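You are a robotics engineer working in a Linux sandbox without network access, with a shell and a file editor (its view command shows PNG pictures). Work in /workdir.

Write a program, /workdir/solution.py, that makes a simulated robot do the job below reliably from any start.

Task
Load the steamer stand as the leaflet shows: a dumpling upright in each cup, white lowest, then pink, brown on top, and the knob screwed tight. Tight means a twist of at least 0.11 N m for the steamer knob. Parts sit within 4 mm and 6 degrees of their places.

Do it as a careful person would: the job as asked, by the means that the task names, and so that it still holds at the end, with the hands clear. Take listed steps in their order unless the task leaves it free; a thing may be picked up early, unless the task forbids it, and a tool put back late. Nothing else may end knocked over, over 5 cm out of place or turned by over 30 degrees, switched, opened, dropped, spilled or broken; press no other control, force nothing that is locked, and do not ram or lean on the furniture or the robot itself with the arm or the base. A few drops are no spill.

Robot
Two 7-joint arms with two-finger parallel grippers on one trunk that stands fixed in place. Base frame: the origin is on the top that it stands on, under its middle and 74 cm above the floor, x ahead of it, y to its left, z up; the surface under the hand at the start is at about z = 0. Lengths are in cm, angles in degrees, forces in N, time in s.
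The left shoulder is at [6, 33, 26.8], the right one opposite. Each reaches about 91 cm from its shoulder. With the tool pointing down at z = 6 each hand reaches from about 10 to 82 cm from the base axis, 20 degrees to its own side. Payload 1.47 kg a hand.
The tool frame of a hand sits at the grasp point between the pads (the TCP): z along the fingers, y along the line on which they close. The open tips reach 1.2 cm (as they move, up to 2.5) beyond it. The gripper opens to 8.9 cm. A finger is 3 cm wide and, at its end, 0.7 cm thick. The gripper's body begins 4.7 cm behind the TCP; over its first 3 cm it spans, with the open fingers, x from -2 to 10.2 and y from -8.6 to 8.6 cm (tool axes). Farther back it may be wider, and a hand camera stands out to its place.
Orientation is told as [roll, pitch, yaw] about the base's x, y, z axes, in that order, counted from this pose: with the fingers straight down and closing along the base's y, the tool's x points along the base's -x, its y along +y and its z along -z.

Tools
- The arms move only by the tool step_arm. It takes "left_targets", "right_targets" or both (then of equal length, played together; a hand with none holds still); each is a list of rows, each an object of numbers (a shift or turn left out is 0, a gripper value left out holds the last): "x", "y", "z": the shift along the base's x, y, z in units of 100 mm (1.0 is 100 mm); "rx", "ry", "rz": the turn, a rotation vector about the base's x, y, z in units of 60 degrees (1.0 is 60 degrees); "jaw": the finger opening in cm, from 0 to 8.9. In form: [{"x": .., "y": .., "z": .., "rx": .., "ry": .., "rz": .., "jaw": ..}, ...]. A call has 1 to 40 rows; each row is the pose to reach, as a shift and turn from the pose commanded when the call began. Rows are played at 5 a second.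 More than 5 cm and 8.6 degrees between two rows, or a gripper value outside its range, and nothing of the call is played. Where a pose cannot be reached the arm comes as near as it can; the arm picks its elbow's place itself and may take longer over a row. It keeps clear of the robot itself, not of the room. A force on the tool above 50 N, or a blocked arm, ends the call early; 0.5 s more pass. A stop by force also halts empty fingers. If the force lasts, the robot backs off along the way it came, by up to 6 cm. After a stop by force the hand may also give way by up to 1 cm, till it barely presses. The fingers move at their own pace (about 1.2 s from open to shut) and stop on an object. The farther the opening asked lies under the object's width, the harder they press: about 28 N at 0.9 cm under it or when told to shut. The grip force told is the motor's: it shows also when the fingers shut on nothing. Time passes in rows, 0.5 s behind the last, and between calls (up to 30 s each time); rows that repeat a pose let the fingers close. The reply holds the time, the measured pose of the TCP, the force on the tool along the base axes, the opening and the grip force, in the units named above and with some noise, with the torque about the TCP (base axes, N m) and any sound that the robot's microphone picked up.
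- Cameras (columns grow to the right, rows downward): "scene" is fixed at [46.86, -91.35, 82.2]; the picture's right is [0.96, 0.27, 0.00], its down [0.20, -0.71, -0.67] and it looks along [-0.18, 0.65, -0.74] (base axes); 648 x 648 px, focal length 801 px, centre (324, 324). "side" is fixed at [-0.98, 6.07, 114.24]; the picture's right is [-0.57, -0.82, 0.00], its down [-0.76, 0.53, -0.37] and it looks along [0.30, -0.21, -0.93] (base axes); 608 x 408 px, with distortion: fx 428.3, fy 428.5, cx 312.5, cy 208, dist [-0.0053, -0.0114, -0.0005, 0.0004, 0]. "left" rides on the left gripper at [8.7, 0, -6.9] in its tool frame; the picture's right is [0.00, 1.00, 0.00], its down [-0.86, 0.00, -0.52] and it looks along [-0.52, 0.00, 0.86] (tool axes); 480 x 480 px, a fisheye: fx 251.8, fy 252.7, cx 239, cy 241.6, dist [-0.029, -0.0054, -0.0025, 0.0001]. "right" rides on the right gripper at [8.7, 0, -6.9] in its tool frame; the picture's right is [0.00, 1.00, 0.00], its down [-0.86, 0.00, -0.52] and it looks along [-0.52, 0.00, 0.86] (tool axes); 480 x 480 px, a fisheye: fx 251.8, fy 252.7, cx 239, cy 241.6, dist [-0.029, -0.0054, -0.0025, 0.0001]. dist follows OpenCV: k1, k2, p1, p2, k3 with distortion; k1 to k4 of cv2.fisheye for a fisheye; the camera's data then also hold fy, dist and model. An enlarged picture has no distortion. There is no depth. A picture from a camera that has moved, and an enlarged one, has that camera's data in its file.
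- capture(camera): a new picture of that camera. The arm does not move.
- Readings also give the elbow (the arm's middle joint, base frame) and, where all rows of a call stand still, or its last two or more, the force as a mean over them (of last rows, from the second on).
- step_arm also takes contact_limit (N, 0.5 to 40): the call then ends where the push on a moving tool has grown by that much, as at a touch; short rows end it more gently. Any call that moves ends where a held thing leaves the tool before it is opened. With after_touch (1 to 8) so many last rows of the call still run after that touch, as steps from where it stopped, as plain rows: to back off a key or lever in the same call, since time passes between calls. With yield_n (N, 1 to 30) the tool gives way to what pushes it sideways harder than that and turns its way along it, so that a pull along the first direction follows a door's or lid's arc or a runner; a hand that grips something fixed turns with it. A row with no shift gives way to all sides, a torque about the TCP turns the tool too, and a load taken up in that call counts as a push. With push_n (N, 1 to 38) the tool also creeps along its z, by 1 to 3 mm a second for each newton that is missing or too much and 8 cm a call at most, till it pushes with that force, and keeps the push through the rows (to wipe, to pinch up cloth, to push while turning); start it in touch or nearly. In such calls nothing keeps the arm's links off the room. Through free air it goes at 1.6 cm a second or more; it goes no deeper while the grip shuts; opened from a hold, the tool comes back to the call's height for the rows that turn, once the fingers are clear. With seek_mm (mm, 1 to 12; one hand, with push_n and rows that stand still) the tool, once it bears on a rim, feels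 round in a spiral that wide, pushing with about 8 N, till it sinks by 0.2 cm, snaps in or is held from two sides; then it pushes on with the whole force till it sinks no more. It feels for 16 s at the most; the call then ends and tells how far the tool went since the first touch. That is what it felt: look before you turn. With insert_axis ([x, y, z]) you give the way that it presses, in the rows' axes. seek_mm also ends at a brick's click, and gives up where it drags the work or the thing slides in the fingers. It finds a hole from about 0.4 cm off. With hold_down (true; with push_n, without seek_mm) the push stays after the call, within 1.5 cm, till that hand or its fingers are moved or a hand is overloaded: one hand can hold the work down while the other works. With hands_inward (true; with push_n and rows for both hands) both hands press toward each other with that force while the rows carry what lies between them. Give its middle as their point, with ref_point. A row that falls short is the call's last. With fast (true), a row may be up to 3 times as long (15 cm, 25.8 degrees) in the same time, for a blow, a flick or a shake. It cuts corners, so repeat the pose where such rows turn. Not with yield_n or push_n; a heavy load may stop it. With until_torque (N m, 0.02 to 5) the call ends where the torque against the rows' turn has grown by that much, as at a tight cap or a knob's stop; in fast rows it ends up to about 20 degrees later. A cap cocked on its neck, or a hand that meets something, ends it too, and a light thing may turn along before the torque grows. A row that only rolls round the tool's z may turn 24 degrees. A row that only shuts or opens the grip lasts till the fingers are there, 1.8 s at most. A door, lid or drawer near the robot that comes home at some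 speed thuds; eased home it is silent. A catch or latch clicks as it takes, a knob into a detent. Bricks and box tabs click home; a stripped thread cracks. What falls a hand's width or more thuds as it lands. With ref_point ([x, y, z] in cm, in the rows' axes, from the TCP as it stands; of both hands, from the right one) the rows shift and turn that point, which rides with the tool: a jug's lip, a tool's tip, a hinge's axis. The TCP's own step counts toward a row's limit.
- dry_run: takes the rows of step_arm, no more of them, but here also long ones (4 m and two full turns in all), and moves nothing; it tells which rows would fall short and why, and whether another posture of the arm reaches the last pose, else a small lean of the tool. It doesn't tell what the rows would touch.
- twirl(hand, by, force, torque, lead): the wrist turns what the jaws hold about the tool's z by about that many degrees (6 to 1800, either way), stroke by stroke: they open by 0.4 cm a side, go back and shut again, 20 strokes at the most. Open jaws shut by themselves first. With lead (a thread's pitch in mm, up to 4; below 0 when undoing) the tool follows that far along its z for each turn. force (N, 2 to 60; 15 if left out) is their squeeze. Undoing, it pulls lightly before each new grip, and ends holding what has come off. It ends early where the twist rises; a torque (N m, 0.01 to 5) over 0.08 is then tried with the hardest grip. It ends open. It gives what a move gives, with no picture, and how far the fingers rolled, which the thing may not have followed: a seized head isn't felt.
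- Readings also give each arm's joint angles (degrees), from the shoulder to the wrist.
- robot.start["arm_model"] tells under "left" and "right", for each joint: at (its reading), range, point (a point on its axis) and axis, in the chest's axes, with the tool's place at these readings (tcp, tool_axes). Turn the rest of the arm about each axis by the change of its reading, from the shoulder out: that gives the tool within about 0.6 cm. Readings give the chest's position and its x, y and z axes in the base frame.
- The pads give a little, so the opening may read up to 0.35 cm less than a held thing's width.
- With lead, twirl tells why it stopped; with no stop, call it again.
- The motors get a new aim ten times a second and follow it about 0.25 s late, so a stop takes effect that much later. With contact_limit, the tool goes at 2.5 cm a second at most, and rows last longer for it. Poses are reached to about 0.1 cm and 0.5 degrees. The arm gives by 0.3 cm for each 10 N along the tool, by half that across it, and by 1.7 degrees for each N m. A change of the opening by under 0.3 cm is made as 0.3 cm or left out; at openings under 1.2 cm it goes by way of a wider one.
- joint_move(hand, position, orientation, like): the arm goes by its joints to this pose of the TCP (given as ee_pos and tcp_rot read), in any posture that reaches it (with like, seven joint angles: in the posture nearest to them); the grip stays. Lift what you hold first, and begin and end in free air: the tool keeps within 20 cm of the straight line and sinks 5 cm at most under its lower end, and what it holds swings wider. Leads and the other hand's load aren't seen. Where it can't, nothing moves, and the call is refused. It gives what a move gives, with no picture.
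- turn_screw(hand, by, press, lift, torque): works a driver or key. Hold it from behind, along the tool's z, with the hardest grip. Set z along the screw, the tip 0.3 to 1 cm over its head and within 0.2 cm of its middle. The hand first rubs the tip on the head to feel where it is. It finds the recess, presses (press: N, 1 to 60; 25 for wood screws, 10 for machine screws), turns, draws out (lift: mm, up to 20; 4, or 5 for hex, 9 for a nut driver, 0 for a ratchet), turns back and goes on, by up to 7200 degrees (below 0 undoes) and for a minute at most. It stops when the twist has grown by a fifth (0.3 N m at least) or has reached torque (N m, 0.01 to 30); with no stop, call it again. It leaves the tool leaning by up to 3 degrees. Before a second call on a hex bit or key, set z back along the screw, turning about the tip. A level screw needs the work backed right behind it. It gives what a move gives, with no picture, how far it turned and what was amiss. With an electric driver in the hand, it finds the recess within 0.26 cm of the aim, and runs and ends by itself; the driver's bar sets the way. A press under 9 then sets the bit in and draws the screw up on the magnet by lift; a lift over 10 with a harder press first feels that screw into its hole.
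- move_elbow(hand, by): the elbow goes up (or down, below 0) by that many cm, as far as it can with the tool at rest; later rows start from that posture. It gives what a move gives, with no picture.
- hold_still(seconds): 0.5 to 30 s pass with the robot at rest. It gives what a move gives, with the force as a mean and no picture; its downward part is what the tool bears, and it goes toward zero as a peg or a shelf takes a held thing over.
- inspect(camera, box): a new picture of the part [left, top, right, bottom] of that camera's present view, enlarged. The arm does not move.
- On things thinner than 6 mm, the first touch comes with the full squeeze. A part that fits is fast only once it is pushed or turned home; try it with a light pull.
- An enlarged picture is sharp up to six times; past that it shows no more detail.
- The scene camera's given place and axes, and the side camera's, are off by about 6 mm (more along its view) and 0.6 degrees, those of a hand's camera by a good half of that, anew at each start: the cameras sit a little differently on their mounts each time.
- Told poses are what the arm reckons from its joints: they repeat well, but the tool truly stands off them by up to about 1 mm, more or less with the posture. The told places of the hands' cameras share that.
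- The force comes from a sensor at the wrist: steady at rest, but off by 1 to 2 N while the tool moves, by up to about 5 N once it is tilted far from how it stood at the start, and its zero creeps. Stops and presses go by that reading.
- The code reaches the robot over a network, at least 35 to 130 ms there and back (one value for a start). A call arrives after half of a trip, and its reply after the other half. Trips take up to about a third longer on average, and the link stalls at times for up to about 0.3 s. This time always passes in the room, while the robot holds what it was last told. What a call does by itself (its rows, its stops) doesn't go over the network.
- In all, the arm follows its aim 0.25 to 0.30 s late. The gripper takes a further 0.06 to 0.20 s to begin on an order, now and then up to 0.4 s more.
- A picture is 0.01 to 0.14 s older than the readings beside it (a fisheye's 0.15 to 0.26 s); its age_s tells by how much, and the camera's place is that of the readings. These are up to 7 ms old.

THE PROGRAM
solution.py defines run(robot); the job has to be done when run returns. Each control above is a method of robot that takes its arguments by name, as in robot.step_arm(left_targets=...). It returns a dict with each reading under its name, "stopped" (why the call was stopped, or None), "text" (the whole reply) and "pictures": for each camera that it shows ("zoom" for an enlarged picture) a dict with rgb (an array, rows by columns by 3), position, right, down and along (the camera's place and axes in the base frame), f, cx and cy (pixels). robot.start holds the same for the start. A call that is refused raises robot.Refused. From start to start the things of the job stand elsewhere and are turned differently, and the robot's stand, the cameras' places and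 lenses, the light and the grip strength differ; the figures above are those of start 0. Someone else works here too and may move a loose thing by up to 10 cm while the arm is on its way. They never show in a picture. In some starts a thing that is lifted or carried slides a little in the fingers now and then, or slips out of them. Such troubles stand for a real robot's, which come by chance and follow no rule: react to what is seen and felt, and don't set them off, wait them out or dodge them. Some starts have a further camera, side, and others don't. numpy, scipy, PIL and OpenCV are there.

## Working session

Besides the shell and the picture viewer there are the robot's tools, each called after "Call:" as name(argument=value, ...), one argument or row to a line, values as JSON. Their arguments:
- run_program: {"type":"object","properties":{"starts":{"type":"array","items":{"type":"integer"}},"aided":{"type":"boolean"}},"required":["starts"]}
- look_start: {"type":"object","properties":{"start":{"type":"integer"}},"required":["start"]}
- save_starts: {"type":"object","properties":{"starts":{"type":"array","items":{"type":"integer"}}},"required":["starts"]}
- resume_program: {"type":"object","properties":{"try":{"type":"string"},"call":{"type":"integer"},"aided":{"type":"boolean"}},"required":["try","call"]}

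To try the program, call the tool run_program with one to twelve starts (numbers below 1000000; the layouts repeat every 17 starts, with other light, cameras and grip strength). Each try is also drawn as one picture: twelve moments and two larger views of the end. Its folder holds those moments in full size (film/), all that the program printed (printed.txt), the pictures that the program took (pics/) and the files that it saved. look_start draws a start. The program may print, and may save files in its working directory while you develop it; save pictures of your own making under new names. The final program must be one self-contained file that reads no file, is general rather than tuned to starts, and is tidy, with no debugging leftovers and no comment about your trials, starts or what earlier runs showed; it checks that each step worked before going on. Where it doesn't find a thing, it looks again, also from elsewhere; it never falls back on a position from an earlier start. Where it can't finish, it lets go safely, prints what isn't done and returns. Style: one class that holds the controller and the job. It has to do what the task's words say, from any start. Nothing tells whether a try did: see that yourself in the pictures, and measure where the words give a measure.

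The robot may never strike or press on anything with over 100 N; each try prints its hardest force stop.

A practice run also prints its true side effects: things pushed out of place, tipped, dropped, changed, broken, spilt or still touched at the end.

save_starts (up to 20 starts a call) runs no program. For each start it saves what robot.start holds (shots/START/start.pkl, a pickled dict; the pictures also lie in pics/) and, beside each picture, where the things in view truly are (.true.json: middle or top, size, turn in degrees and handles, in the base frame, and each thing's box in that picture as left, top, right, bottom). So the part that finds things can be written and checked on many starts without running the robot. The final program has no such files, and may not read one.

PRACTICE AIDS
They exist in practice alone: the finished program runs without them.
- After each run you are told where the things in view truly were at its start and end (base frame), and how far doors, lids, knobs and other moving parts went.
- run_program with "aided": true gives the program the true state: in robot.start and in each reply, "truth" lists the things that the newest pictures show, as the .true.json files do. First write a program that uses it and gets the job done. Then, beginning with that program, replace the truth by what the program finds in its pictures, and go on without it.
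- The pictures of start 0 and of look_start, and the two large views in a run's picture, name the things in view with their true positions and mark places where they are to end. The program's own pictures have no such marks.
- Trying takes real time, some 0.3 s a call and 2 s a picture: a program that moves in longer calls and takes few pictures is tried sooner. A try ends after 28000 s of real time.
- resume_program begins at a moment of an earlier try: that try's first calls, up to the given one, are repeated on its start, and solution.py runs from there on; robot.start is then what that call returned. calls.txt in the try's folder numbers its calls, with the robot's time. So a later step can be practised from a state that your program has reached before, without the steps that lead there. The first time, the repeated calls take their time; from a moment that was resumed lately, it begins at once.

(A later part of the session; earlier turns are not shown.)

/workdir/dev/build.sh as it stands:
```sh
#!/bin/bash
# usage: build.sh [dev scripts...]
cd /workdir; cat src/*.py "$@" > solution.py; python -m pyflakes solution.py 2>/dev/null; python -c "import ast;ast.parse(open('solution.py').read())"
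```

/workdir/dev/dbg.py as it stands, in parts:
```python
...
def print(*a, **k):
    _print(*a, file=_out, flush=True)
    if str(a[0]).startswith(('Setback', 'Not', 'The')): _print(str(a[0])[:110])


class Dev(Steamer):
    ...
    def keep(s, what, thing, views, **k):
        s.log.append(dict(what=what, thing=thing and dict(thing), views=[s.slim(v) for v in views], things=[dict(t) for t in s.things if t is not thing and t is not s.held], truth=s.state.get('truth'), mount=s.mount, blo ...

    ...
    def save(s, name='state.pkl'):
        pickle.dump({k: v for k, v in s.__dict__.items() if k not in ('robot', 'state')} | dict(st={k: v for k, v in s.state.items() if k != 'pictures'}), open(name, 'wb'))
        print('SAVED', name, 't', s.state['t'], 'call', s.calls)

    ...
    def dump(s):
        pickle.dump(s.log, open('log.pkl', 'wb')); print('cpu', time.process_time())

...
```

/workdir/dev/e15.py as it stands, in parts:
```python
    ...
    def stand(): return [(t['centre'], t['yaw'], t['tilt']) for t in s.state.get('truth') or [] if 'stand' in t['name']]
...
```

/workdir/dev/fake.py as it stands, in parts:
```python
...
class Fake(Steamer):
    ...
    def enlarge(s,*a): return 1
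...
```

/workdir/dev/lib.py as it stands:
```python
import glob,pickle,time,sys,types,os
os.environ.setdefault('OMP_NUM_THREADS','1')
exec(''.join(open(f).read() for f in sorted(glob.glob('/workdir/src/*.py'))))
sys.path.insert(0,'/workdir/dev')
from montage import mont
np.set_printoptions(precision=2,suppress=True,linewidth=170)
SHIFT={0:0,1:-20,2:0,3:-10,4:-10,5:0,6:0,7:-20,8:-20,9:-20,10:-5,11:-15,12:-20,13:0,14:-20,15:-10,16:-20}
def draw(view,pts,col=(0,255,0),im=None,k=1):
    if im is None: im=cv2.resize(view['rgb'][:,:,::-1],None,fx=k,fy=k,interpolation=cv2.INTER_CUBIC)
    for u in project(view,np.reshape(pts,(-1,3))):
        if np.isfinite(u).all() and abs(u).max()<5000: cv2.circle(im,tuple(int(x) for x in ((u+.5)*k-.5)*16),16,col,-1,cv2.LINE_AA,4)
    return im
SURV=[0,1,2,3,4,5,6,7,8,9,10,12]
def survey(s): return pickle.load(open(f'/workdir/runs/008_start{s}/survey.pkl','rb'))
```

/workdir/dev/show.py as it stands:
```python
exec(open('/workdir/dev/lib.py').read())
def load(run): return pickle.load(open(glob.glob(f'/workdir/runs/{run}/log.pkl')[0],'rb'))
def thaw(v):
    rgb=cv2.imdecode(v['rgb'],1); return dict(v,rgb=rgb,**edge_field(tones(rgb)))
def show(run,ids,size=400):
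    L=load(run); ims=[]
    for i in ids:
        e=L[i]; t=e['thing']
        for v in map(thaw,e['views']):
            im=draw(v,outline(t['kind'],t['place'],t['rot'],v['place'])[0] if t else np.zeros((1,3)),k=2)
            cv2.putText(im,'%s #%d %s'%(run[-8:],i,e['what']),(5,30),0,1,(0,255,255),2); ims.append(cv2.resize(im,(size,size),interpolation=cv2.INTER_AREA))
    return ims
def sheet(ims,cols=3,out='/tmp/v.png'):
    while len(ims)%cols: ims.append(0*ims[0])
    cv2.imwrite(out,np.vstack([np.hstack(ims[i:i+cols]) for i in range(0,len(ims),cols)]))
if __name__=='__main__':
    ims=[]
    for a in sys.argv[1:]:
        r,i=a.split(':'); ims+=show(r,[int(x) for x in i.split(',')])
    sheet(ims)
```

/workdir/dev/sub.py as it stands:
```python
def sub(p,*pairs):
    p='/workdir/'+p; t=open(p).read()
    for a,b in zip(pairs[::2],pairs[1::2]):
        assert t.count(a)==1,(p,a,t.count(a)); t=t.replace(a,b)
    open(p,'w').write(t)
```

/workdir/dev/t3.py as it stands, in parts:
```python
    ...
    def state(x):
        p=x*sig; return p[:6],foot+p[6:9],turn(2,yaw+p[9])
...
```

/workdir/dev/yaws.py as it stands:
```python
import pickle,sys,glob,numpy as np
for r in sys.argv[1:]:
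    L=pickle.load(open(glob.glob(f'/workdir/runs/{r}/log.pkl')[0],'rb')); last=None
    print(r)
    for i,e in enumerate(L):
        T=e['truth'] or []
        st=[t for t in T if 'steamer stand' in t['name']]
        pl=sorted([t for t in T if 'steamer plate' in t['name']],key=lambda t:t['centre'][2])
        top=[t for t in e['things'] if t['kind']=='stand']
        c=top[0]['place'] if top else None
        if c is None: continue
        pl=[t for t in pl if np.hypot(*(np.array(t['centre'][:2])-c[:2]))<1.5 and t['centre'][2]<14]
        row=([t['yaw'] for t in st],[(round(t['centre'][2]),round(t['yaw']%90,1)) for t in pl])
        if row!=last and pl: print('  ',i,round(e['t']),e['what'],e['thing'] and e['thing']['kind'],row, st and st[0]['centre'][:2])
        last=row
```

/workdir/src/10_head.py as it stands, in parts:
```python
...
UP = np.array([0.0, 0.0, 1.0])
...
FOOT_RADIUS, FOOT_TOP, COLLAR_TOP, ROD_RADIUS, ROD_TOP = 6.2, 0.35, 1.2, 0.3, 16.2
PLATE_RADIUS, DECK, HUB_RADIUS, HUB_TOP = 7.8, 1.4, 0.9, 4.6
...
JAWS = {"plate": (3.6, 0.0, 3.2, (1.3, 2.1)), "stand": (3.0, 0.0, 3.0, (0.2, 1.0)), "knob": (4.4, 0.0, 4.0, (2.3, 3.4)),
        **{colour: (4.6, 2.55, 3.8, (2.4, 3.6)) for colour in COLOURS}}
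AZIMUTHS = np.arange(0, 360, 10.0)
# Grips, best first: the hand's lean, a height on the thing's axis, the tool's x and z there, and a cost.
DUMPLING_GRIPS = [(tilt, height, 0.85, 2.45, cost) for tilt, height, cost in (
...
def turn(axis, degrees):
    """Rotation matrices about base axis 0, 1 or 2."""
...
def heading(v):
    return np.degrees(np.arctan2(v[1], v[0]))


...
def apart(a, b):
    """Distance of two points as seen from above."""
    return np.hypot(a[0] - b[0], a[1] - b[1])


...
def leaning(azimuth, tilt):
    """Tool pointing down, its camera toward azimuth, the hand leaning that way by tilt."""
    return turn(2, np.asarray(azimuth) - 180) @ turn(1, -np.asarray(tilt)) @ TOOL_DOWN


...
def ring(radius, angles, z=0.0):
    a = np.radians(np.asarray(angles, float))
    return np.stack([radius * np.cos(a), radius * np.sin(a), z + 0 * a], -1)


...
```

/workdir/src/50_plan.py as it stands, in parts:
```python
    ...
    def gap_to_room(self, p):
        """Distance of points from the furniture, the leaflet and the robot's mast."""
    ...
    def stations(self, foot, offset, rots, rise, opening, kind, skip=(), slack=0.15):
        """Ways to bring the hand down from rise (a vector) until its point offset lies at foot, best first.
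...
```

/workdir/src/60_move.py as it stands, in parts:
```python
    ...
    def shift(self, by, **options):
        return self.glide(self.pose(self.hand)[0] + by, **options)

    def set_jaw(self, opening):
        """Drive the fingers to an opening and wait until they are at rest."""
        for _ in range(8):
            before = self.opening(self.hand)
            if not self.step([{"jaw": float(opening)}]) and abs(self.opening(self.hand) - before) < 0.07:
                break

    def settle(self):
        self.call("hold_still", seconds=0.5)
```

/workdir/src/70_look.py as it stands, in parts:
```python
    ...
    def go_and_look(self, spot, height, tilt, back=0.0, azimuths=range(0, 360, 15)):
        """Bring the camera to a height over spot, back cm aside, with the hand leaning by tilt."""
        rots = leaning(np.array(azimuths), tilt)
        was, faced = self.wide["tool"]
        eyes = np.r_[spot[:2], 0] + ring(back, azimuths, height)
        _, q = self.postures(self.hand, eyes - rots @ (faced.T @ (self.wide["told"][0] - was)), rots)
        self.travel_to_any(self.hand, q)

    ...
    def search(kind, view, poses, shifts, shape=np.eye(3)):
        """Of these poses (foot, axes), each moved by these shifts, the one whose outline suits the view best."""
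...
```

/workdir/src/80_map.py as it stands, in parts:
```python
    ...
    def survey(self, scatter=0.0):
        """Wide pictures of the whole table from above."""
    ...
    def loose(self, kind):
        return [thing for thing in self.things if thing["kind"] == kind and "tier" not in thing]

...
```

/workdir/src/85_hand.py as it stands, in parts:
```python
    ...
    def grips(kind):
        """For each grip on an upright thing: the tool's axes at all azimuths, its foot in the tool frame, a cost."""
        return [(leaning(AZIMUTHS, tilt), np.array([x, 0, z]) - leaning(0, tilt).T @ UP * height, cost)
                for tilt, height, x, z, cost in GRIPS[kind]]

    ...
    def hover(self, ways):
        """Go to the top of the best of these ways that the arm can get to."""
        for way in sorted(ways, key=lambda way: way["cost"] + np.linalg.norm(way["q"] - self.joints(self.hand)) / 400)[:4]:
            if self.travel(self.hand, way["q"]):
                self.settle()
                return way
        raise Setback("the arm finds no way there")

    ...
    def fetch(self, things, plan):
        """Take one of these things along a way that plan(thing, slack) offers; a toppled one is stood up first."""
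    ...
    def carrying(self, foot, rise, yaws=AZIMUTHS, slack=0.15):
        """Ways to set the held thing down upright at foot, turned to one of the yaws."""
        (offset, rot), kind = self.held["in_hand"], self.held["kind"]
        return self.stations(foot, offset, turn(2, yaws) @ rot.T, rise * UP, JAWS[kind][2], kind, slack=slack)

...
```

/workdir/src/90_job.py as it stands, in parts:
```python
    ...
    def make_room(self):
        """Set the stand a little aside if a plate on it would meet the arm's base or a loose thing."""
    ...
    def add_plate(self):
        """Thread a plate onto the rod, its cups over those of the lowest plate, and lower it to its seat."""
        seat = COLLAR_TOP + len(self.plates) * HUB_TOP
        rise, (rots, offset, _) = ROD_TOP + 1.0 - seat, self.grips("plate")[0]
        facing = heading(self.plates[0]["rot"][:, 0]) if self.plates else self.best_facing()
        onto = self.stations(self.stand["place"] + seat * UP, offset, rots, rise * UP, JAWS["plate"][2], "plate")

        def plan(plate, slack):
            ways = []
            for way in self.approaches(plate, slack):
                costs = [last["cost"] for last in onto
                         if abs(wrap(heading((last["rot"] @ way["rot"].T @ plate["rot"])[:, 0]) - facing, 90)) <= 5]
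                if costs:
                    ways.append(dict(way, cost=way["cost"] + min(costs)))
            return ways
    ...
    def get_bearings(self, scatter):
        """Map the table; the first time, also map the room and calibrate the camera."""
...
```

```bash
cd /workdir; cat > /tmp/a.py <<'E'
exec(open('/workdir/dev/show.py').read().split("if __name__")[0])
import re,os
rows=[]
for d in sorted(glob.glob('/workdir/runs/03[4-9]_*')):
    r=os.path.basename(d)
    if not os.path.exists(d+'/log.pkl'): continue
    L=load(r); txt=open(d+'/log.txt').read().split('\n')
    for i,e in enumerate(L[:-1]):
        t=e['thing']
        if e['what']=='measure' and t and t['kind']=='plate' and L[i+1]['what']=='held' and L[i+1]['thing']['kind']=='plate' and t['place'][2]<0.5:
            f=lambda e:(heading(e['thing']['rot'][:,0])-heading(e['views'][0]['tool'][1][:,1]))%45
            seq=[]
            for x in L[i+1:]:
                if x['what']=='held' and x['thing']['kind']=='plate': seq.append(f(x))
                elif x['what']=='measure' and x['thing']['kind']=='plate' and np.linalg.norm(x['thing']['place']-x['things'][0]['place'])>0 and x['t']>L[i+1]['t'] and len(seq)>=3 and x['t']>tl+1: seq.append(f(x)); break
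                tl=x['t']
            k=[n for n,l in enumerate(txt) if '#%d '%i in l][0]
            w=re.search(r'w (\S+)',txt[k+1]); 
            rows.append((f(e),seq,w and w.group(1),r))
for a,seq,w,r in sorted(rows): print('%.1f'%a,np.round(seq,0),w,r[-2:],end=' | ')
E
python /tmp/a.py
```

```text
0.4 [1. 1. 1. 1.] 1.81 40 | 0.9 [1. 1. 1. 1.] 1.79 38 | 1.0 [1. 1. 1. 1.] 1.79 41 | 3.8 [4. 4. 4. 5.] 1.79 41 | 5.1 [6. 6. 5. 6.] 1.8 35 | 5.4 [5. 5. 5. 5.] 1.8 37 | 5.9 [6. 6. 6. 6.] 1.79 44 | 6.0 [6. 6. 6. 6.] 1.8 36 | 6.0 [5. 5. 5. 6.] 1.8 43 | 6.5 [6. 6. 6. 6. 6. 6. 6.] 1.79 44 | 6.6 [7. 7. 7. 7.] 1.8 34 | 9.9 [10. 10. 10. 11.] 1.77 41 | 10.2 [10. 10. 10. 10. 11.] 1.76 37 | 10.8 [11. 22. 22. 22. 22.] 1.77 43 | 14.2 [14. 15. 15. 21.] 1.73 39 | 18.6 [22. 22. 22. 22.] 1.68 34 | 18.8 [21. 21. 21. 22.] 1.68 42 | 20.8 [21. 22. 22. 22.] 1.68 34 | 23.6 [23. 23. 23. 23.] 1.69 45 | 24.5 [24. 24. 24. 24.] 1.69 35 | 24.6 [23. 23. 23. 23.] 1.68 36 | 25.2 [24. 23. 23. 23. 23.] 1.68 41 | 25.9 [22. 22. 22. 22.] 1.64 42 | 26.6 [23. 23. 23. 22.] 1.63 39 | 28.8 [23. 23. 23. 23.] 1.69 35 | 29.1 [23. 23. 23. 23.] 1.68 44 | 29.5 [24. 24. 23. 23.] 1.73 39 | 30.4 [30. 31. 31. 30. 23.] 1.76 36 | 33.8 [34. 34. 34. 34.] 1.76 37 | 33.8 [34. 34. 34. 34.] 1.75 38 | 34.7 [34. 34. 34. 34. 33.] 1.77 43 | 36.2 [36. 36. 36. 36.] 1.76 42 | 36.6 [36. 37. 36. 36. 36.] 1.75 38 | 39.0 [39. 39. 39. 38.] 1.81 40 | 39.8 [40. 40. 40. 40. 39.] 1.81 40 | 43.6 [44. 44. 44. 44.] 1.79 45 | 44.3 [44. 44. 44. 44. 44.] 1.79 45 | 
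```

```bash
cd /workdir; for s in 44 36 41 43; do python dev/yaws.py 039_start$s | cut -c1-150 | tail -9 | awk '{print $2,$5,$(NF-1),$NF}' | tr '\n' '|'; echo; done; grep -E "stroke|STOP" runs/039_start44/log.txt | tail -28 | cut -c1-110 | awk 'NR%2==0'
```

```text
562 ([-91.0], [26.5, -17.4]|645 ([-94.0], [26.3, -17.2]|686 ([-97.0], [26.2, -17.1]|726 ([-97.0], [26.2, -17.0]|765 ([-100.0], [26.2, -16.9]|806 ([-103.0], [26.1, -16.8]|846 ([-106.0], [26.1, -16.7]|853 ([-107.0], [26.0, -16.6]|878 ([-108.0], [26.0, -16.5]|
465 ([-56.0], [19.4, -10.4]|531 ([-56.0], [19.4, -10.4]|561 ([-56.0], [19.4, -10.4]|714 ([-57.0], [19.5, -10.4]|754 ([-58.0], [19.5, -10.5]|794 ([-59.0], [19.5, -10.6]|834 ([-60.0], [19.5, -10.6]|874 ([-61.0], [19.5, -10.7]|910 ([-61.0], [19.5, -10.6]|
520 ([129.0], [27.8, -27.7]|620 ([129.0], [27.8, -27.7]|730 ([129.0], [27.8, -27.7]|769 ([127.0], [27.8, -27.5]|809 ([126.0], [27.9, -27.5]|848 ([125.0], [27.9, -27.5]|888 ([123.0], [28.0, -27.3]|928 ([122.0], [28.1, -27.2]|967 ([121.0], [28.2, -27.1]|
267 ([-63.0], [23.5, -27.0]|479 ([-63.0], [23.5, -27.0]|543 ([-63.0], [23.5, -27.0]|694 ([-64.0], [23.5, -27.0]|733 ([-64.0], [23.5, -27.0]|814 ([-64.0], [23.6, -27.0]|854 ([-65.0], [23.6, -27.0]|894 ([-66.0], [23.6, -27.0]|901 ([-67.0], [23.6, -27.0]|
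 595.1 c484   STOP step_arm stopped in row 12 (right hand): the force on the tool changed by as much as was as
 620.8 c505 stroke   knob 1 w 3.0 g 28.2 F [-2.9, -3.0, 0.7] T [0.06, 0.0, 0.01]
 641.6 c519 stroke   knob 3 w 3.0 g 27.7 F [-2.1, -1.8, 2.5] T [0.09, 0.02, 0.01]
 662.0 c535 stroke   knob 5 w 3.0 g 27.9 F [-3.3, -2.6, 0.7] T [0.09, -0.04, 0.01]
 682.0 c549 stroke   knob 7 w 3.0 g 27.9 F [-3.2, -2.3, 0.9] T [0.06, 0.01, 0.01]
 702.7 c565 stroke   knob 9 w 3.0 g 27.9 F [-1.3, -1.2, -0.2] T [0.05, -0.03, -0.01]
 722.0 c579 stroke   knob 11 w 3.0 g 27.5 F [-3.1, -1.9, 1.1] T [0.07, 0.06, 0.01]
 742.4 c595 stroke   knob 13 w 3.0 g 27.5 F [-3.1, -2.1, 0.9] T [0.1, 0.01, 0.01]
 761.4 c609 stroke   knob 15 w 3.0 g 27.4 F [0.0, -0.8, -0.5] T [0.11, -0.01, -0.02]
 781.8 c625 stroke   knob 17 w 2.96 g 28.1 F [-3.2, -2.6, 0.7] T [0.17, 0.0, 0.01]
 802.2 c639 stroke   knob 19 w 2.96 g 28.2 F [0.0, -0.4, -0.6] T [0.08, 0.04, -0.02]
 822.3 c655 stroke   knob 21 w 2.96 g 28.3 F [-3.2, -2.6, 0.6] T [0.15, -0.05, 0.01]
 841.9 c669 stroke   knob 23 w 2.96 g 28.0 F [-0.3, -0.8, -0.4] T [0.15, -0.07, 0.01]
 850.3 c678 stroke   knob 24 w 2.96 g 28.0 F [-0.1, 0.2, -0.4] T [0.08, 0.04, -0.03]
```

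```bash
cd /workdir; for s in 40 43; do grep -B7 -A3 "fell short" runs/039_start$s/log.txt | cut -c1-170; done; grep -B6 -A4 "Setback" runs/039_start41/log.txt | cut -c1-170
```

```text
 850.1 c660 gripped  knob w 2.89 g 28.7 F [-0.1, -0.2, 0.3] T [0.04, 0.04, 0.0]
 853.0 c661   STOP step_arm stopped in row 11 (right hand): the torque grew by the amount asked; the commanded pose is now  [21.41, -14.97, 18.62] w 2.89 g 26.6
 853.0 c661 stroke   knob 23 w 2.89 g 26.6 F [-1.5, 1.6, 0.0] T [-0.01, 0.0, -0.1]
 857.0 c665 measure  #159 plate [ 21.28 -14.97  10.44] sup 0.95 est-true [0.08 0.03 0.04] tilt 0/0 dyaw -0
 857.0 c666 measure  #160 knob [ 21.36 -14.94  15.1 ] sup 0.94 tilt 0
 860.5 c669 gripped  knob w 2.89 g 28.0 F [-2.5, 0.4, 0.5] T [-0.01, 0.04, 0.02]
 874.2 c679 tight     [0.09 0.12 0.12 0.12 0.14 0.14 0.18 0.23 0.26] w 2.89 g 28.3 F [-3.2, -0.2, 10.7] T [0.1, 0.12, 0.28]
Setback: the hand fell short of its aim.
 892.9 c696 map      #161 17 counter -59.89999999999957 leaflet [ 54.8 -36.6] st(21,-15)
SAVED state696.pkl t 892.9 call 696
 897.8 c699 measure  #162 plate [ 21.37 -14.86  10.38] sup 0.95 est-true [-0.03  0.04 -0.02] tilt 0/0 dyaw 0
 897.2 c684 gripped  knob w 2.97 g 24.1 F [-2.0, 0.7, 0.7] T [0.11, 0.06, 0.0]
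 898.2 c685   STOP step_arm stopped in row 2 (right hand): the torque grew by the amount asked; the commanded pose is now t [23.67, -27.01, 18.54] w 2.97 g 24.3
 898.2 c685 stroke   knob 24 w 2.97 g 24.3 F [0.5, -0.9, 0.6] T [0.08, 0.11, -0.11]
 901.3 c689 measure  #166 plate [ 23.58 -26.97  10.4 ] sup 0.90 est-true [-0.02  0.03 -0.  ] tilt 0/0 dyaw 0
 901.3 c690 measure  #167 knob [ 23.67 -27.05  15.04] sup 0.89 tilt 0
 905.7 c693 gripped  knob w 2.91 g 24.2 F [1.4, 0.0, 0.5] T [0.09, 0.13, -0.03]
 914.0 c699 tight     [0.16 0.13 0.19 0.25 0.27] w 2.91 g 24.2 F [-2.7, -2.1, 9.8] T [-0.04, 0.03, 0.24]
Setback: the hand fell short of its aim.
 931.4 c716 map      #168 17 counter -79.79999999999981 leaflet [ 55. -55.] st(24,-27)
SAVED state716.pkl t 931.4 call 716
 936.1 c719 measure  #169 plate [ 23.74 -26.99  10.37] sup 0.94 est-true [ 0.04  0.01 -0.03] tilt 0/0 dyaw 0
  75.3 c50 measure  #4 plate [22.02 -8.75 -0.01] sup 0.89 est-true [ 0.02  0.05 -0.01] tilt 0/0 dyaw 0
  77.0 c52 measure  #5 plate [22.02 -8.78  0.03] sup 0.82 est-true [0.02 0.02 0.03] tilt 0/0 dyaw 0
  81.8 c55 gripped  plate w 1.79 g 28.1 F [1.0, -0.8, 0.0] T [0.09, 0.07, -0.13]
  85.4 c58 held     #6 plate [21.98 -8.77  7.  ] sup 0.74 est-true [-0.02  0.03  0.  ] tilt 0/0 dyaw 0
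  90.2 c63 held     #7 plate [ 23.08 -29.66  17.21] sup 0.75 est-true [0.08 0.04 0.01] tilt 0/0 dyaw 0
  90.2 c63 measure  #8 stand [ 23.9  -28.79   0.  ] sup 0.07 est-true [-4.   -1.19  0.  ] tilt 0/0
Setback: the stand is not where it was.
  98.7 c70 held     #9 plate [26.98 -9.95  7.15] sup 0.71 est-true [-0.02  0.05 -0.05] tilt 0/0 dyaw -0
 109.7 c76 measure  #10 plate [ 27.   -10.02  -0.02] sup 0.88 est-true [ 0.    0.08 -0.02] tilt 0/0 dyaw 0
 119.7 c87 map      #11 17 counter -79.99999999999983 leaflet [ 55.  -55.8] st(28,-28) pl(45,-23) pl(50,-3) pl(27,-10) pi(35,-45) kn(26,-43) pi(14,-64) pi(47,-39) pi(53,-
SAVED state87.pkl t 119.7 call 87
--
 252.3 c189 held     #42 white [ 23.75 -25.48   5.53] sup 0.71 est-true [0.07 0.18 0.22] tilt 2/2
 252.3 c190 measure  #43 plate [ 27.81 -27.67   1.23] sup 0.76 est-true [0.01 0.03 0.03] tilt 0/0 dyaw -0
 255.2 c192 lowered  white [ 23.76 -25.28   1.46] [ 23.7  -25.46   1.9 ] w 2.92 g 8.0 F [0.3, 0.2, 0.0] T [-0.02, 0.05, -0.01]
 260.9 c197 measure  #44 plate [ 27.84 -27.73   1.21] sup 0.90 est-true [ 0.04 -0.03  0.01] tilt 0/0 dyaw -0
 260.9 c197 measure  #45 white [ 24.11 -24.55   1.46] sup 0.84 est-true [ 0.41  0.95 -0.04] tilt 0/0
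 260.9 c197 lying    LYING tilt 106 head 165 sup 0.71 upmarks -0.20 merit 0.93 est-true [ 0.62  0.79 -0.08] tilt 106/0
Setback: a white dumpling does not stand in its cup.
 276.4 c212 map      #46 16 counter -79.99999999999983 leaflet [ 55.  -55.8] st(28,-28) pl(49,-3) pl(27,-10) pi(35,-45) kn(26,-43) pi(47,-39) pi(53,-60) pi(14,-64) br(12,
 281.0 c215 measure  #47 plate [ 27.82 -27.75   1.2 ] sup 0.96 est-true [ 0.02 -0.05 -0.  ] tilt 0/0 dyaw -0
 281.0 c215 measure  #48 white [ 31.93 -30.01   1.46] sup 0.88 est-true [ 0.03 -0.11 -0.04] tilt 0/0
 281.0 c215 reviewed seen 0.11 off 0.15 out 0.11 side -0.10 tilt 0 z 3.1
```

```bash
cd /workdir; ls runs | wc -l; for d in runs/0[2-3]*; do f=$d/log.txt; [ -f $f ] || f=$d/printed.txt; n=$(grep -cE "gripped" $f); l=$(grep -nE "held thing left|has slipped" $f | grep -v Setback.*held | cut -d: -f1); for k in $l; do echo "$d grips=$n line $k: $(head -$k $f | grep gripped | tail -1 | awk '{print $1,$4}') -> $(sed -n ${k}p $f | cut -c1-30,125-175)"; done; done; echo; for d in runs/0[2-3]*; do f=$d/log.txt; [ -f $f ] && echo -n "$(basename $d | sed s/start//):$(grep -E "gripped +(plate|white|pink|brown)" $f | wc -l) "; done
```

```text
100
runs/020_start12 grips=0 line 3:  -> close 255.9 [20.01, -48.47, 3.l; [([19.9, -48.3, 1.6], 0)]
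runs/020_start12 grips=0 line 5:  -> up 257.9 [20.03, -48.49, 4.35][([19.9, -48.3, 1.6], 0)]
runs/024_start8 grips=3 line 20: 50.9 plate ->   87.5 c66   STOP step_arm sto42.39, -37.21, 3.44] w 3.0 g 2.2
runs/024_start8 grips=3 line 21: 50.9 plate ->   88.9 c67   STOP step_arm sto42.39, -37.2, 3.44] w 3.56 g 1.0
runs/025_start8 grips=0 line 24:  -> stopped in row 1 (right hand):
runs/033_start18 grips=26 line 51: 172.8 white -> Setback: the white has slipped
runs/033_start21 grips=4 line 52: 157.7 white -> Setback: the white has slipped
runs/033_start21 grips=4 line 54: 157.7 white -> Setback: the white has slipped
runs/033_start21 grips=4 line 56: 157.7 white -> Setback: the white has slipped
runs/033_start21 grips=4 line 58: 157.7 white -> Setback: the white has slipped
runs/033_start21 grips=4 line 60: 157.7 white -> Setback: the white has slipped
runs/033_start21 grips=4 line 62: 157.7 white -> Setback: the white has slipped
runs/033_start21 grips=4 line 64: 157.7 white -> Setback: the white has slipped
runs/033_start21 grips=4 line 66: 157.7 white -> Setback: the white has slipped
runs/033_start21 grips=4 line 68: 157.7 white -> Setback: the white has slipped
runs/033_start21 grips=4 line 70: 157.7 white -> Setback: the white has slipped
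runs/033_start22 grips=12 line 29: 87.2 white -> Setback: the white has slipped
runs/033_start24 grips=22 line 56: 211.8 white -> Setback: the white has slipped
runs/033_start24 grips=22 line 58: 211.8 white -> Setback: the white has slipped
runs/033_start24 grips=22 line 60: 211.8 white -> Setback: the white has slipped
runs/033_start24 grips=22 line 62: 211.8 white -> Setback: the white has slipped
runs/033_start24 grips=22 line 72: 271.3 white -> Setback: the white has slipped
runs/033_start26 grips=3 line 38: 122.8 white -> Setback: the white has slipped
runs/033_start26 grips=3 line 40: 122.8 white -> Setback: the white has slipped
runs/033_start26 grips=3 line 42: 122.8 white -> Setback: the white has slipped
runs/033_start26 grips=3 line 44: 122.8 white -> Setback: the white has slipped
runs/033_start26 grips=3 line 46: 122.8 white -> Setback: the white has slipped
runs/033_start26 grips=3 line 48: 122.8 white -> Setback: the white has slipped
runs/033_start26 grips=3 line 50: 122.8 white -> Setback: the white has slipped
runs/033_start26 grips=3 line 52: 122.8 white -> Setback: the white has slipped
runs/033_start26 grips=3 line 54: 122.8 white -> Setback: the white has slipped
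runs/033_start26 grips=3 line 56: 122.8 white -> Setback: the white has slipped
runs/033_start27 grips=45 line 15: 53.2 plate ->   58.9 c41   STOP joint_move s[24.85, 2.72, 16.89] w 0.0 g 22.2
runs/033_start27 grips=45 line 30: 91.1 plate ->  126.5 c92   STOP step_arm sto24.79, -31.71, 3.48] w 3.12 g 1.4
runs/033_start27 grips=45 line 31: 91.1 plate ->  127.9 c93   STOP step_arm sto24.79, -31.71, 3.49] w 2.75 g 1.9
runs/033_start27 grips=45 line 58: 190.2 white -> Setback: the white has slipped
runs/033_start27 grips=45 line 78: 261.9 white -> Setback: the white has slipped
runs/033_start28 grips=8 line 24: 93.0 white -> Setback: the white has slipped
runs/033_start28 grips=8 line 26: 93.0 white -> Setback: the white has slipped
runs/033_start28 grips=8 line 29: 93.0 white -> Setback: the white has slipped
runs/033_start28 grips=8 line 38: 141.8 white -> Setback: the white has slipped
runs/033_start28 grips=8 line 57: 216.0 white -> Setback: the white has slipped
runs/033_start28 grips=8 line 58: 216.0 white ->  218.4 c168   STOP step_arm st[29.59, -49.69, 6.71] w 2.69 g 0.0
runs/033_start28 grips=8 line 59: 216.0 white -> Setback: the white has slipped
runs/033_start28 grips=8 line 65: 252.7 white ->  254.3 c199   STOP step_arm st[29.61, -49.33, 5.06] w 2.69 g 0.0
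runs/033_start28 grips=8 line 72: 285.3 white -> Setback: the white has slipped
runs/033_start28 grips=8 line 73: 285.3 white ->  287.6 c227   STOP step_arm st[29.56, -49.09, 6.61] w 2.69 g 0.0
runs/033_start28 grips=8 line 74: 285.3 white -> Setback: the white has slipped
runs/033_start28 grips=8 line 83: 320.4 white -> Setback: the white has slipped
runs/033_start30 grips=15 line 75: 230.4 plate ->  233.4 c182   STOP step_arm st[45.54, -1.33, 9.82] w 0.0 g 22.3
runs/033_start30 grips=15 line 85: 267.7 plate ->  273.4 c215   STOP joint_move  [24.5, -1.57, 25.03] w 0.0 g 22.5
runs/033_start30 grips=15 line 163: 552.4 plate -> Setback: the plate has slipped
runs/033_start30 grips=15 line 165: 552.4 plate -> Setback: the plate has slipped
runs/033_start30 grips=15 line 167: 552.4 plate -> Setback: the plate has slipped
runs/033_start30 grips=15 line 169: 552.4 plate -> Setback: the plate has slipped
runs/033_start30 grips=15 line 171: 552.4 plate -> Setback: the plate has slipped
runs/033_start30 grips=15 line 173: 552.4 plate -> Setback: the plate has slipped
runs/033_start30 grips=15 line 175: 552.4 plate -> Setback: the plate has slipped
runs/033_start31 grips=45 line 56: 177.1 white -> Setback: the white has slipped
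runs/033_start31 grips=45 line 134: 433.1 pink -> Setback: the pink has slipped 
runs/033_start31 grips=45 line 190: 607.8 brown ->  611.0 c489   STOP step_arm st[54.75, -69.1, 9.16] w 2.55 g 0.0
runs/033_start32 grips=7 line 25: 91.8 white -> Setback: the white has slipped
runs/033_start32 grips=7 line 33: 134.2 white -> Setback: the white has slipped
runs/033_start32 grips=7 line 67: 236.7 white -> Setback: the white has slipped
runs/033_start32 grips=7 line 69: 236.7 white -> Setback: the white has slipped
runs/033_start32 grips=7 line 71: 236.7 white -> Setback: the white has slipped
runs/033_start32 grips=7 line 81: 293.4 white -> Setback: the white has slipped
runs/033_start32 grips=7 line 83: 293.4 white -> Setback: the white has slipped
runs/033_start32 grips=7 line 85: 293.4 white -> Setback: the white has slipped
runs/033_start32 grips=7 line 87: 293.4 white -> Setback: the white has slipped
runs/033_start32 grips=7 line 89: 293.4 white -> Setback: the white has slipped
runs/033_start33 grips=3 line 26: 95.3 white -> Setback: the white has slipped
runs/033_start33 grips=3 line 28: 95.3 white -> Setback: the white has slipped
runs/033_start33 grips=3 line 30: 95.3 white -> Setback: the white has slipped
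runs/033_start33 grips=3 line 32: 95.3 white -> Setback: the white has slipped
runs/033_start33 grips=3 line 34: 95.3 white -> Setback: the white has slipped
runs/033_start33 grips=3 line 36: 95.3 white -> Setback: the white has slipped
runs/033_start33 grips=3 line 38: 95.3 white -> Setback: the white has slipped
runs/033_start33 grips=3 line 40: 95.3 white -> Setback: the white has slipped
runs/033_start33 grips=3 line 48: 166.5 white -> Setback: the white has slipped
runs/033_start33 grips=3 line 50: 166.5 white -> Setback: the white has slipped
runs/039_start39 grips=48 line 30: 105.5 white ->  110.9 c70   STOP joint_move s[31.42, -15.28, 14.84] w 2.56 g 0.2

022_12:0 022_3:0 023_2:0 023_6:0 023_8:0 024_0:15 024_3:15 024_8:3 025_8:0 026_8:0 027_0:0 027_10:0 027_2:0 027_6:0 028_8:0 029_1:0 029_12:0 029_19:0 029_2:0 029_4:0 029_6:0 029_8:0 030_0:0 031_0:0 032_0:0 033_18:16 033_21:4 033_22:12 033_24:17 033_25:15 033_26:3 033_27:18 033_28:8 033_30:13 033_31:18 033_32:7 033_33:3 034_1:0 034_12:0 034_21:0 034_27:0 034_31:0 034_8:0 035_18:0 036_0:3 036_2:4 036_3:4 037_34:0 037_35:0 037_36:0 037_37:0 037_38:0 037_39:0 037_40:0 037_41:0 038_34:15 038_35:15 039_36:16 039_37:15 039_38:15 039_39:21 039_40:15 039_41:16 039_42:15 039_43:15 039_44:15 039_45:15 
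```

```bash
cd /workdir; sed -n '15,22p' runs/033_start27/log.txt | cut -c1-200; echo; sed -n '73,92p;158,166p' runs/033_start30/log.txt | cut -c1-200; cat dev/e16.py
```

```text
  58.9 c41   STOP joint_move stopped (right hand): the held thing left the tool; the commanded pose is now the measured one [24.85, 2.72, 16.89] w 0.0 g 22.2
Setback: the right arm was stopped: stopped (right hand): the held thing left the tool; the commanded pose is now the measured one.
  73.7 c55 map      #6 17 counter -64.79999999999961 leaflet [ 55.  -40.6] st(26,-17) pl(45,-7) pl(42,11) pl(24,2) kn(38,-22) br(30,-41) pi(48,-22) pi(32,-28) br(15,-42) pi(46,-39) br(40,-40) wh(25,-3
  83.6 c61 measure  #7 plate [23.77  2.32 -0.02] sup 0.88 est-true [-0.03  0.02 -0.02] tilt 0/0 dyaw 0
  86.2 c63 measure  #8 plate [23.77  2.33  0.01] sup 0.79 est-true [-0.03  0.03  0.01] tilt 0/0 dyaw 0
  91.1 c66 gripped  plate w 1.81 g 28.2 F [-0.8, -0.1, -0.7] T [-0.08, -0.04, 0.04]
  91.1 c67 held     #9 plate [23.68  2.37 -0.01] sup 0.67 est-true [-0.03  0.07 -0.01] tilt 0/0 dyaw 0
  95.0 c70 held     #10 plate [23.65  2.39  7.06] sup 0.70 est-true [-0.04 -0.01  0.06] tilt 0/0 dyaw 0

 230.4 c179 gripped  plate w 1.8 g 28.1 F [-0.2, 0.5, -0.1] T [-0.01, -0.02, 0.0]
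 230.4 c180 held     #50 plate [45.55 -2.17 -0.03] sup 0.73 est-true [ 0.06  0.03 -0.03] tilt 0/0 dyaw -0
 233.4 c182   STOP step_arm stopped in row 5 (right hand): the held thing left the tool; the commanded pose is now the meas [45.54, -1.33, 9.82] w 0.0 g 22.3
Setback: the hand was stopped: stopped in row 5 (right hand): the held thing left the tool; the commanded pose is now the measured one.
 248.2 c197 map      #51 17 counter -59.49999999999954 leaflet [ 54.8 -34.8] st(19,-6) pl(46,-2) pl(51,17) br(31,-44) pi(26,-18) br(44,-38) br(24,-25) kn(55,-49) pi(33,-56) pi(62,-43) br(43,-24) pi(25
 248.2 c197 filled   #52
 261.1 c205 measure  #53 plate [45.57 -2.07  0.  ] sup 0.86 est-true [-0.03  0.03  0.  ] tilt 0/0 dyaw -0
 262.9 c207 measure  #54 plate [45.59 -2.05  0.01] sup 0.80 est-true [-0.01  0.05  0.01] tilt 0/0 dyaw -0
 267.7 c210 gripped  plate w 1.8 g 28.3 F [-0.6, -0.3, 0.5] T [-0.06, -0.02, 0.02]
 267.7 c211 held     #55 plate [45.6  -2.02 -0.01] sup 0.72 est-true [ 0.01  0.07 -0.01] tilt 0/0 dyaw -0
 271.6 c214 held     #56 plate [45.58 -2.04  6.99] sup 0.71 est-true [ 0.01  0.08 -0.01] tilt 1/0 dyaw -0
       POSTURE [ 81.4   5.7 -12.1 107.7 -14.2  99.5 -23.1] [ 97.84  -4.54 -21.27 115.87 -13.17 103.64 -17.1 ]
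 273.4 c215   STOP joint_move stopped (right hand): the held thing left the tool; the commanded pose is now the measured one [24.5, -1.57, 25.03] w 0.0 g 22.5
Setback: the right arm was stopped: stopped (right hand): the held thing left the tool; the commanded pose is now the measured one.
 286.6 c229 map      #57 16 counter -59.49999999999954 leaflet [ 54.8 -34.8] st(19,-6) pl(51,17) pl(28,-2) br(31,-44) br(44,-38) pi(27,-18) br(24,-25) kn(55,-49) pi(33,-56) pi(62,-43) br(44,-24)
 286.6 c229 filled   #58
 300.2 c238 measure  #59 plate [18.84 -5.99  1.25] sup 0.65 est-true [-0.06  0.01  0.05] tilt 0/2 dyaw 0
 306.5 c242 gripped  stand w 0.6 g 27.5 F [0.1, -0.4, 0.2] T [0.02, -0.07, 0.02]
 315.1 c249 measure  #60 plate [14.99 -7.26  1.18] sup 0.79 est-true [-0.11  0.04 -0.02] tilt 0/2 dyaw 0
 321.7 c255 measure  #61 plate [28.99 -2.25 -0.  ] sup 0.32 est-true [-0.21 -0.15 -0.5 ] tilt 0/6 dyaw -9
 545.9 c438 measure  #110 plate [51.27 16.61  0.  ] sup 0.89 est-true [-0.03  0.01  0.  ] tilt 0/0 dyaw -0
 547.7 c440 measure  #111 plate [51.23 16.62  0.03] sup 0.83 est-true [-0.07  0.02  0.03] tilt 0/0 dyaw -0
 552.4 c443 gripped  plate w 1.8 g 27.7 F [-0.5, 0.1, 0.3] T [0.04, -0.04, -0.03]
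 552.4 c444 held     #112 plate [51.22 16.63 -0.02] sup 0.76 est-true [-0.08  0.05 -0.02] tilt 0/0 dyaw 0
 557.0 c447 held     #113 plate [50.82 16.75  6.61] sup 0.36 est-true [-0.16  0.08  0.3 ] tilt 5/0 dyaw 0
Setback: the plate has slipped in the fingers.
 562.6 c452 held     #114 plate [41.98 12.47  5.8 ] sup 0.31 est-true [ 0.03 -0.06  0.5 ] tilt 1/0 dyaw -1
Setback: the plate has slipped in the fingers.
 566.9 c457 held     #115 plate [42.01 12.61  5.79] sup 0.32 est-true [0.05 0.19 0.49] tilt 1/0 dyaw -2


class Top(Dev):
    force = None
    def landings(s):
        if s.force is None: return Dev.landings(s)
        kind, (offset, rot) = s.held['kind'], s.held['in_hand']
        rots = min([leaning(AZIMUTHS, l) for l in range(-62, 20)], key=lambda r: abs(tilt_of(r[0] @ rot) - s.force))
        h = MIDDLE * (rots[0] @ rot)[2, 2] - underside(kind, rots[0] @ rot)
        for spot in s.free_spots(3.0):
            ways = s.stations(spot + (h + 0.15) * UP, offset + MIDDLE * rot[:, 2], rots, 7 * UP, JAWS[kind][0], kind)
            if ways:
                print('   tilt', tilt_of(rots[0] @ rot)); return spot, [dict(w, cost=w['cost'] + 3 * s.rng.random()) for w in ways]
        raise Setback('no spot')

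def run(robot):
    s = Top(robot)
    try:
        s.get_bearings(0); used = []
        for kind, tilt in (('white', 38), ('pink', 46), ('brown', 54), ('white', 75), ('pink', 75), ('brown', 75), ('knob', 60)):
            try:
                t = s.fetch([t for t in s.loose(kind) if t['place'][2] > 0.2 or kind == 'knob'], s.approaches); s.force = tilt; s.put_down()
                print('RESULT', kind, tilt, s.truth(t))
            except Setback as e:
                print('oops', e); s.force = None; s.back_off()
            s.force = None
        s.keep('before', None, [])
        mine = [dict(t) for t in s.things]
        s.get_bearings(0); s.save(); s.things = mine; s.stand = [t for t in mine if t['kind'] == 'stand'][0]
        for t in [t for t in s.things if toppled(t)]:
            try:
                print('RESCUE', t['kind'], t['place'], heading(t['rot'][:, 2])); s.fetch([t], s.approaches); s.put_down(); print('RESCUED', s.truth(t))
            except Setback as e:
                print('oops', e); s.back_off()
    finally: s.dump()
```

```bash
cd /workdir; cat dev/sub.py; cat > /tmp/e.py <<'E'
exec(open('/workdir/dev/sub.py').read())
sub('src/10_head.py','''AZIMUTHS = np.arange(0, 360, 10.0)
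''','''# Sides to come from. A hub has eight flats: it keeps its turn in the fingers only on a flat or on a corner.
AZIMUTHS, HUB_AZIMUTHS = np.arange(0, 360, 10.0), np.arange(0, 360, 22.5)
''')
sub('src/85_hand.py','''        return [(leaning(AZIMUTHS, tilt), np.array([x, 0, z]) - leaning(0, tilt).T @ UP * height, cost)
''','''        azimuths = HUB_AZIMUTHS if kind == "plate" else AZIMUTHS
        return [(leaning(azimuths, tilt), np.array([x, 0, z]) - leaning(0, tilt).T @ UP * height, cost)
''')
sub('src/90_job.py','''        onto = self.stations(self.stand["place"] + seat * UP, offset, rots, rise * UP, JAWS["plate"][2], "plate")
''','''        onto = self.stations(self.stand["place"] + seat * UP, offset, turn(2, facing) @ rots, rise * UP, JAWS["plate"][2], "plate")
''')
E
python /tmp/e.py
cat > dev/e18.py <<'E'


def drop(s, plate, target, dist, height):
    s.fetch([plate], s.approaches)
    for a in s.rng.permutation(np.arange(0, 360, 30)):
        spot = np.r_[target[:2], 0] + ring(dist, a)
        if spot[1] > s.border - 9 or spot[0] < 20 or spot[0] > 46 or (apart(spot, s.stand['place']) < 9.5) or s.gap_to_room(spot + 2 * UP) < 9: continue
        ways = s.carrying(spot + height * UP, 1.0)
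        if ways: break
    s.hover(ways); s.held = None; s.things = [t for t in s.things if t is not plate]; s.set_jaw(4.5); s.shift(6 * UP)
    print('DROPPED at', spot, dist, height)

def run(robot):
    s = Dev(robot)
    try:
        s.get_bearings(0); s.rng = np.random.default_rng(int(abs(s.stand['place'][0] * 100))); case = CASES[int(s.rng.integers(len(CASES)))]; print('CASE', case)
        for what in case:
            P = s.loose('plate')
            if what == 'on': s.make_room(); s.add_plate()
            elif what == 'stack': drop(s, P[0], s.stand['place'], s.rng.uniform(9.6, 12), 18)
            elif what == 'plate': drop(s, P[0], P[-1]['place'], s.rng.uniform(5, 12), 10)
            elif what == 'dump': drop(s, P[0], min(s.loose('pink') + s.loose('white'), key=lambda t: apart(t['place'], (35, -40)))['place'], s.rng.uniform(3, 7), 8)
        s.clutter = 9
        s.save('state%d.pkl' % s.calls)
        views = s.survey(); s.keep('survey', None, views); print('SURVEY #%d' % (len(s.log) - 1))
        for t in [t for t in s.state['truth'] + s.log[-1]['truth'] + ALL if 'steamer plate' in t['name']][:0]: pass
        seen = {}
        for t in ALL:
            if 'steamer plate' in t['name']: seen[t['name']] = t
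        for t in seen.values():
            print('TRUE', t['name'], t['centre'], t['yaw'], t['tilt'])
            if t['tilt'] > 0:
                c = np.r_[t['centre'][:2], 0] + np.r_[s.rng.normal(0, 1, 2), 0]
                s.go_and_look(c, ROD_TOP + 19, -20, -3); s.settle()
                s.keep('above', dict(kind='plate', place=c, rot=np.eye(3)), [s.enlarge(c + 2 * UP, PLATE_RADIUS + 3)], true=t); print('ABOVE #%d' % (len(s.log) - 1))
    finally: s.dump()

ALL = []
_call = Dev.call
def call(s, name, **a):
    r = _call(s, name, **a)
    if name in ('capture', 'inspect'): ALL.extend(r.get('truth') or [])
    return r
Dev.call = call
CASES = [('on', 'stack', 'dump'), ('plate', 'dump'), ('plate', 'stack'), ('on', 'on', 'stack'), ('on', 'plate')]
E
dev/build.sh dev/dbg.py dev/e18.py; python - <<'E'
import pickle
L=pickle.load(open('/workdir/runs/039_start39/log.pkl','rb'))
print([ (t['name'],t['centre']) for t in L[1]['truth']][:8]); print(L[1]['truth'][0])
E
cat dev/fake.py | head -60
```

```text
def sub(p,*pairs):
    p='/workdir/'+p; t=open(p).read()
    for a,b in zip(pairs[::2],pairs[1::2]):
        assert t.count(a)==1,(p,a,t.count(a)); t=t.replace(a,b)
    open(p,'w').write(t)
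[('steamer stand', [14.3, -14.3, 8.1]), ('steamer plate', [21.0, 10.1, 2.3]), ('white dumpling', [16.6, -44.6, 1.6]), ('white dumpling', [46.5, -26.8, 1.6]), ('white dumpling', [37.9, -22.1, 1.6]), ('white dumpling', [38.2, -43.0, 2.0]), ('steamer plate', [45.8, 15.7, 2.3]), ('pink dumpling', [38.4, -56.8, 1.6])]
{'name': 'steamer stand', 'centre': [14.3, -14.3, 8.1], 'size': [12.4, 12.4, 16.2], 'yaw': -95.0, 'tilt': 0, 'foot_top_z': [0.0, 16.2]}
exec(open('dev/t9.py').read().split("if __name__")[0]); import json
np.set_printoptions(precision=0)
def truth_of(n):
    T={}
    for f in glob.glob(f'/workdir/shots/{n}/pics/*.true.json'):
        for t in json.load(open(f))['things']: T[(t['name'],tuple(t['centre']))]=t
    return list(T.values())
KNOBS={0:(44,-17),1:(48,-46),2:(56,-45),3:(51,-36),4:(37,-38),5:(65,-42),6:(48,-23),7:(26,-43),8:(18,-32),9:(42,-45),10:(38,-22),12:(43,-37),11:(27.6,-40.7)}
class Fake(Steamer):
    jm=0; V=False; worst=0; deg=0
    def put(s,h,q):
        p,R=s.tool_at(h,np.array(q)); s.state[h+'_joint angles']=np.array(q); s.state[h+'_ee_pos']=p[0]; s.state[h+'_tcp_rot']=Rotation.from_matrix(R[0]@TOOL_DOWN).as_euler('xyz',degrees=True)
    def call(s,name,**a):
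        if name=='joint_move': s.deg+=abs(s.joints(a['hand'])-a['like']).max(); s.put(a['hand'],a['like']); s.jm+=1
        if name=='step_arm':
            r=a['right_targets'][-1]
            if 'jaw' in r: s.state['right_opening']=max(r['jaw'],1.8)
            d=np.array([r.get(k,0) for k in 'xyz'])*10
            if 'contact_limit' in a and s.held and s.held['kind']=='plate' and d[2]<-2: d[2]+=0.3
            if 'contact_limit' in a and s.held and s.held['kind']=='knob' and s.pose('right')[0][2]>14: d[2]+=0.4
            if d.any():
                tr,ok=s.follow('right',s.joints('right'),d,int(np.linalg.norm(d)/2)+1); s.put('right',tr[0,-1])
                if not ok[0] or s.joint_room('right',tr[0]).min()<-4: print('      glide trouble',tr[0,-1])
        s.state['stopped']=None
        return dict(stopped=None)
    def enlarge(s,*a): return 1
    def capture(s): return 1
    def measure(s,*a,**k): return True
    def gripping(s,k): return True
    def measure_rod(s): return s.stand['place']
    def measure_held(s,view=None):
        t,(p,R)=s.held,s.pose('right'); t['place'],t['rot']=p+R@t['in_hand'][0],R@t['in_hand'][1]; return True
    def hover(s,ways):
        j=s.jm; t=time.process_time(); w=Steamer.hover(s,ways)
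        if s.V or w['cost']>(7 if s.held is None else 5) or s.jm-j>6 or w['q'][5]<0: print('     ','put ' if s.held else 'pick',s.pose('right')[0],'tilt %.0f'%tilt_of(w['rot']@TOOL_DOWN),'cost %.1f'%w['cost'],w['q'],'moves',s.jm-j,'%.1fs'%(time.process_time()-t))
        return w
    def put_down(s):
        t=s.held; a=t['place']; Steamer.put_down(s); print('      carried off',t['kind'],a,t['place'])
    def route(s,*a):
        c=Steamer.route(s,*a)
        if c is None: print('      no route',a[1],a[2],a[4])
        return c
def make(n):
    d=pickle.load(open(f'shots/{n}/start.pkl','rb')); s=Fake(types.SimpleNamespace(start=d,Refused=KeyError)); sh=SHIFT[n]
    s.put('left',PARKED); s.put('right',[0,-10,0,110,0,80,0.])
    s.things=[dict(kind=t['name'].replace('steamer ','').replace(' dumpling',''),place=np.array([*t['centre'][:2],t['foot_top_z'][0]]),rot=turn(2,t['yaw'])) for t in truth_of(n)]
    if n in KNOBS: s.things.append(dict(kind='knob',place=np.r_[KNOBS[n],0.],rot=np.eye(3)))
    s.stand=[t for t in s.things if t['kind']=='stand'][0]; s.stand['tier']=-1
    s.leaflet=np.array([54.8,-35.5+sh-(2 if n in(1,4) else 0),0]),np.eye(3); s.tray=np.array([36.5,-42.5+sh,0]),np.eye(3)
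    s.blocks=MAST+[((73.3,-300,0),(200,300,200)),((11,-300,0),(200,-59.9+sh,16.9)),((47.3,-300,44),(200,-63+sh,200))]; s.fence_off()
    if os.path.exists(f'dev/world{n}.pkl'): s.__dict__.update(pickle.load(open(f'dev/world{n}.pkl','rb')))
    return s
if __name__=='__main__':
  for n in map(int,sys.argv[1:]):
    s=make(n); t0=time.process_time(); print(n,len(s.things),flush=True)
    try:
        for c in COLOURS:
            s.carry_off(); s.make_room(); s.carry_off(); s.add_plate()
            for cup in range(4):
                if s.loose(c): s.add_dumpling(c,cup)
```

```bash
cd /workdir; cat > /tmp/e.py <<'E'
exec(open('/workdir/dev/sub.py').read())
sub('dev/e18.py',"        views = s.survey();","        ALL.clear(); views = s.survey();","seen[t['name']] = t","seen[tuple(np.round(t['centre']))] = t","        for t in [t for t in s.state['truth'] + s.log[-1]['truth'] + ALL if 'steamer plate' in t['name']][:0]: pass\n","")
E
python /tmp/e.py; dev/build.sh dev/dbg.py dev/e18.py; (python dev/fake.py 0 1 2 3 4 5 6 7 8 > /tmp/f1.txt 2>&1 &) ; (python dev/fake.py 9 10 11 12 13 14 15 16 > /tmp/f2.txt 2>&1 &); sleep 1; tail -8 dev/fake.py
```

```text
        for c in COLOURS:
            s.carry_off(); s.make_room(); s.carry_off(); s.add_plate()
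            for cup in range(4):
                if s.loose(c): s.add_dumpling(c,cup)
        if s.loose('knob'):
            s.add_knob(); k=s.stack()[-1] if 0 else [t for t in s.stack() if t['kind']=='knob'][0]; W=s.stroking(k); print('   stroking',len(W),['%.1f'%w['cost'] for w in sorted(W,key=lambda w:w['cost'])[:1]]); s.hover(W)
    except Setback as e: print('   SETBACK',e,c,cup if s.plates else '',s.held and s.held['kind'],[t['place'] for t in s.loose(c)])
    print('   moves',s.jm,'deg %.0f'%s.deg,'cpu %.0f'%(time.process_time()-t0),flush=True)
```

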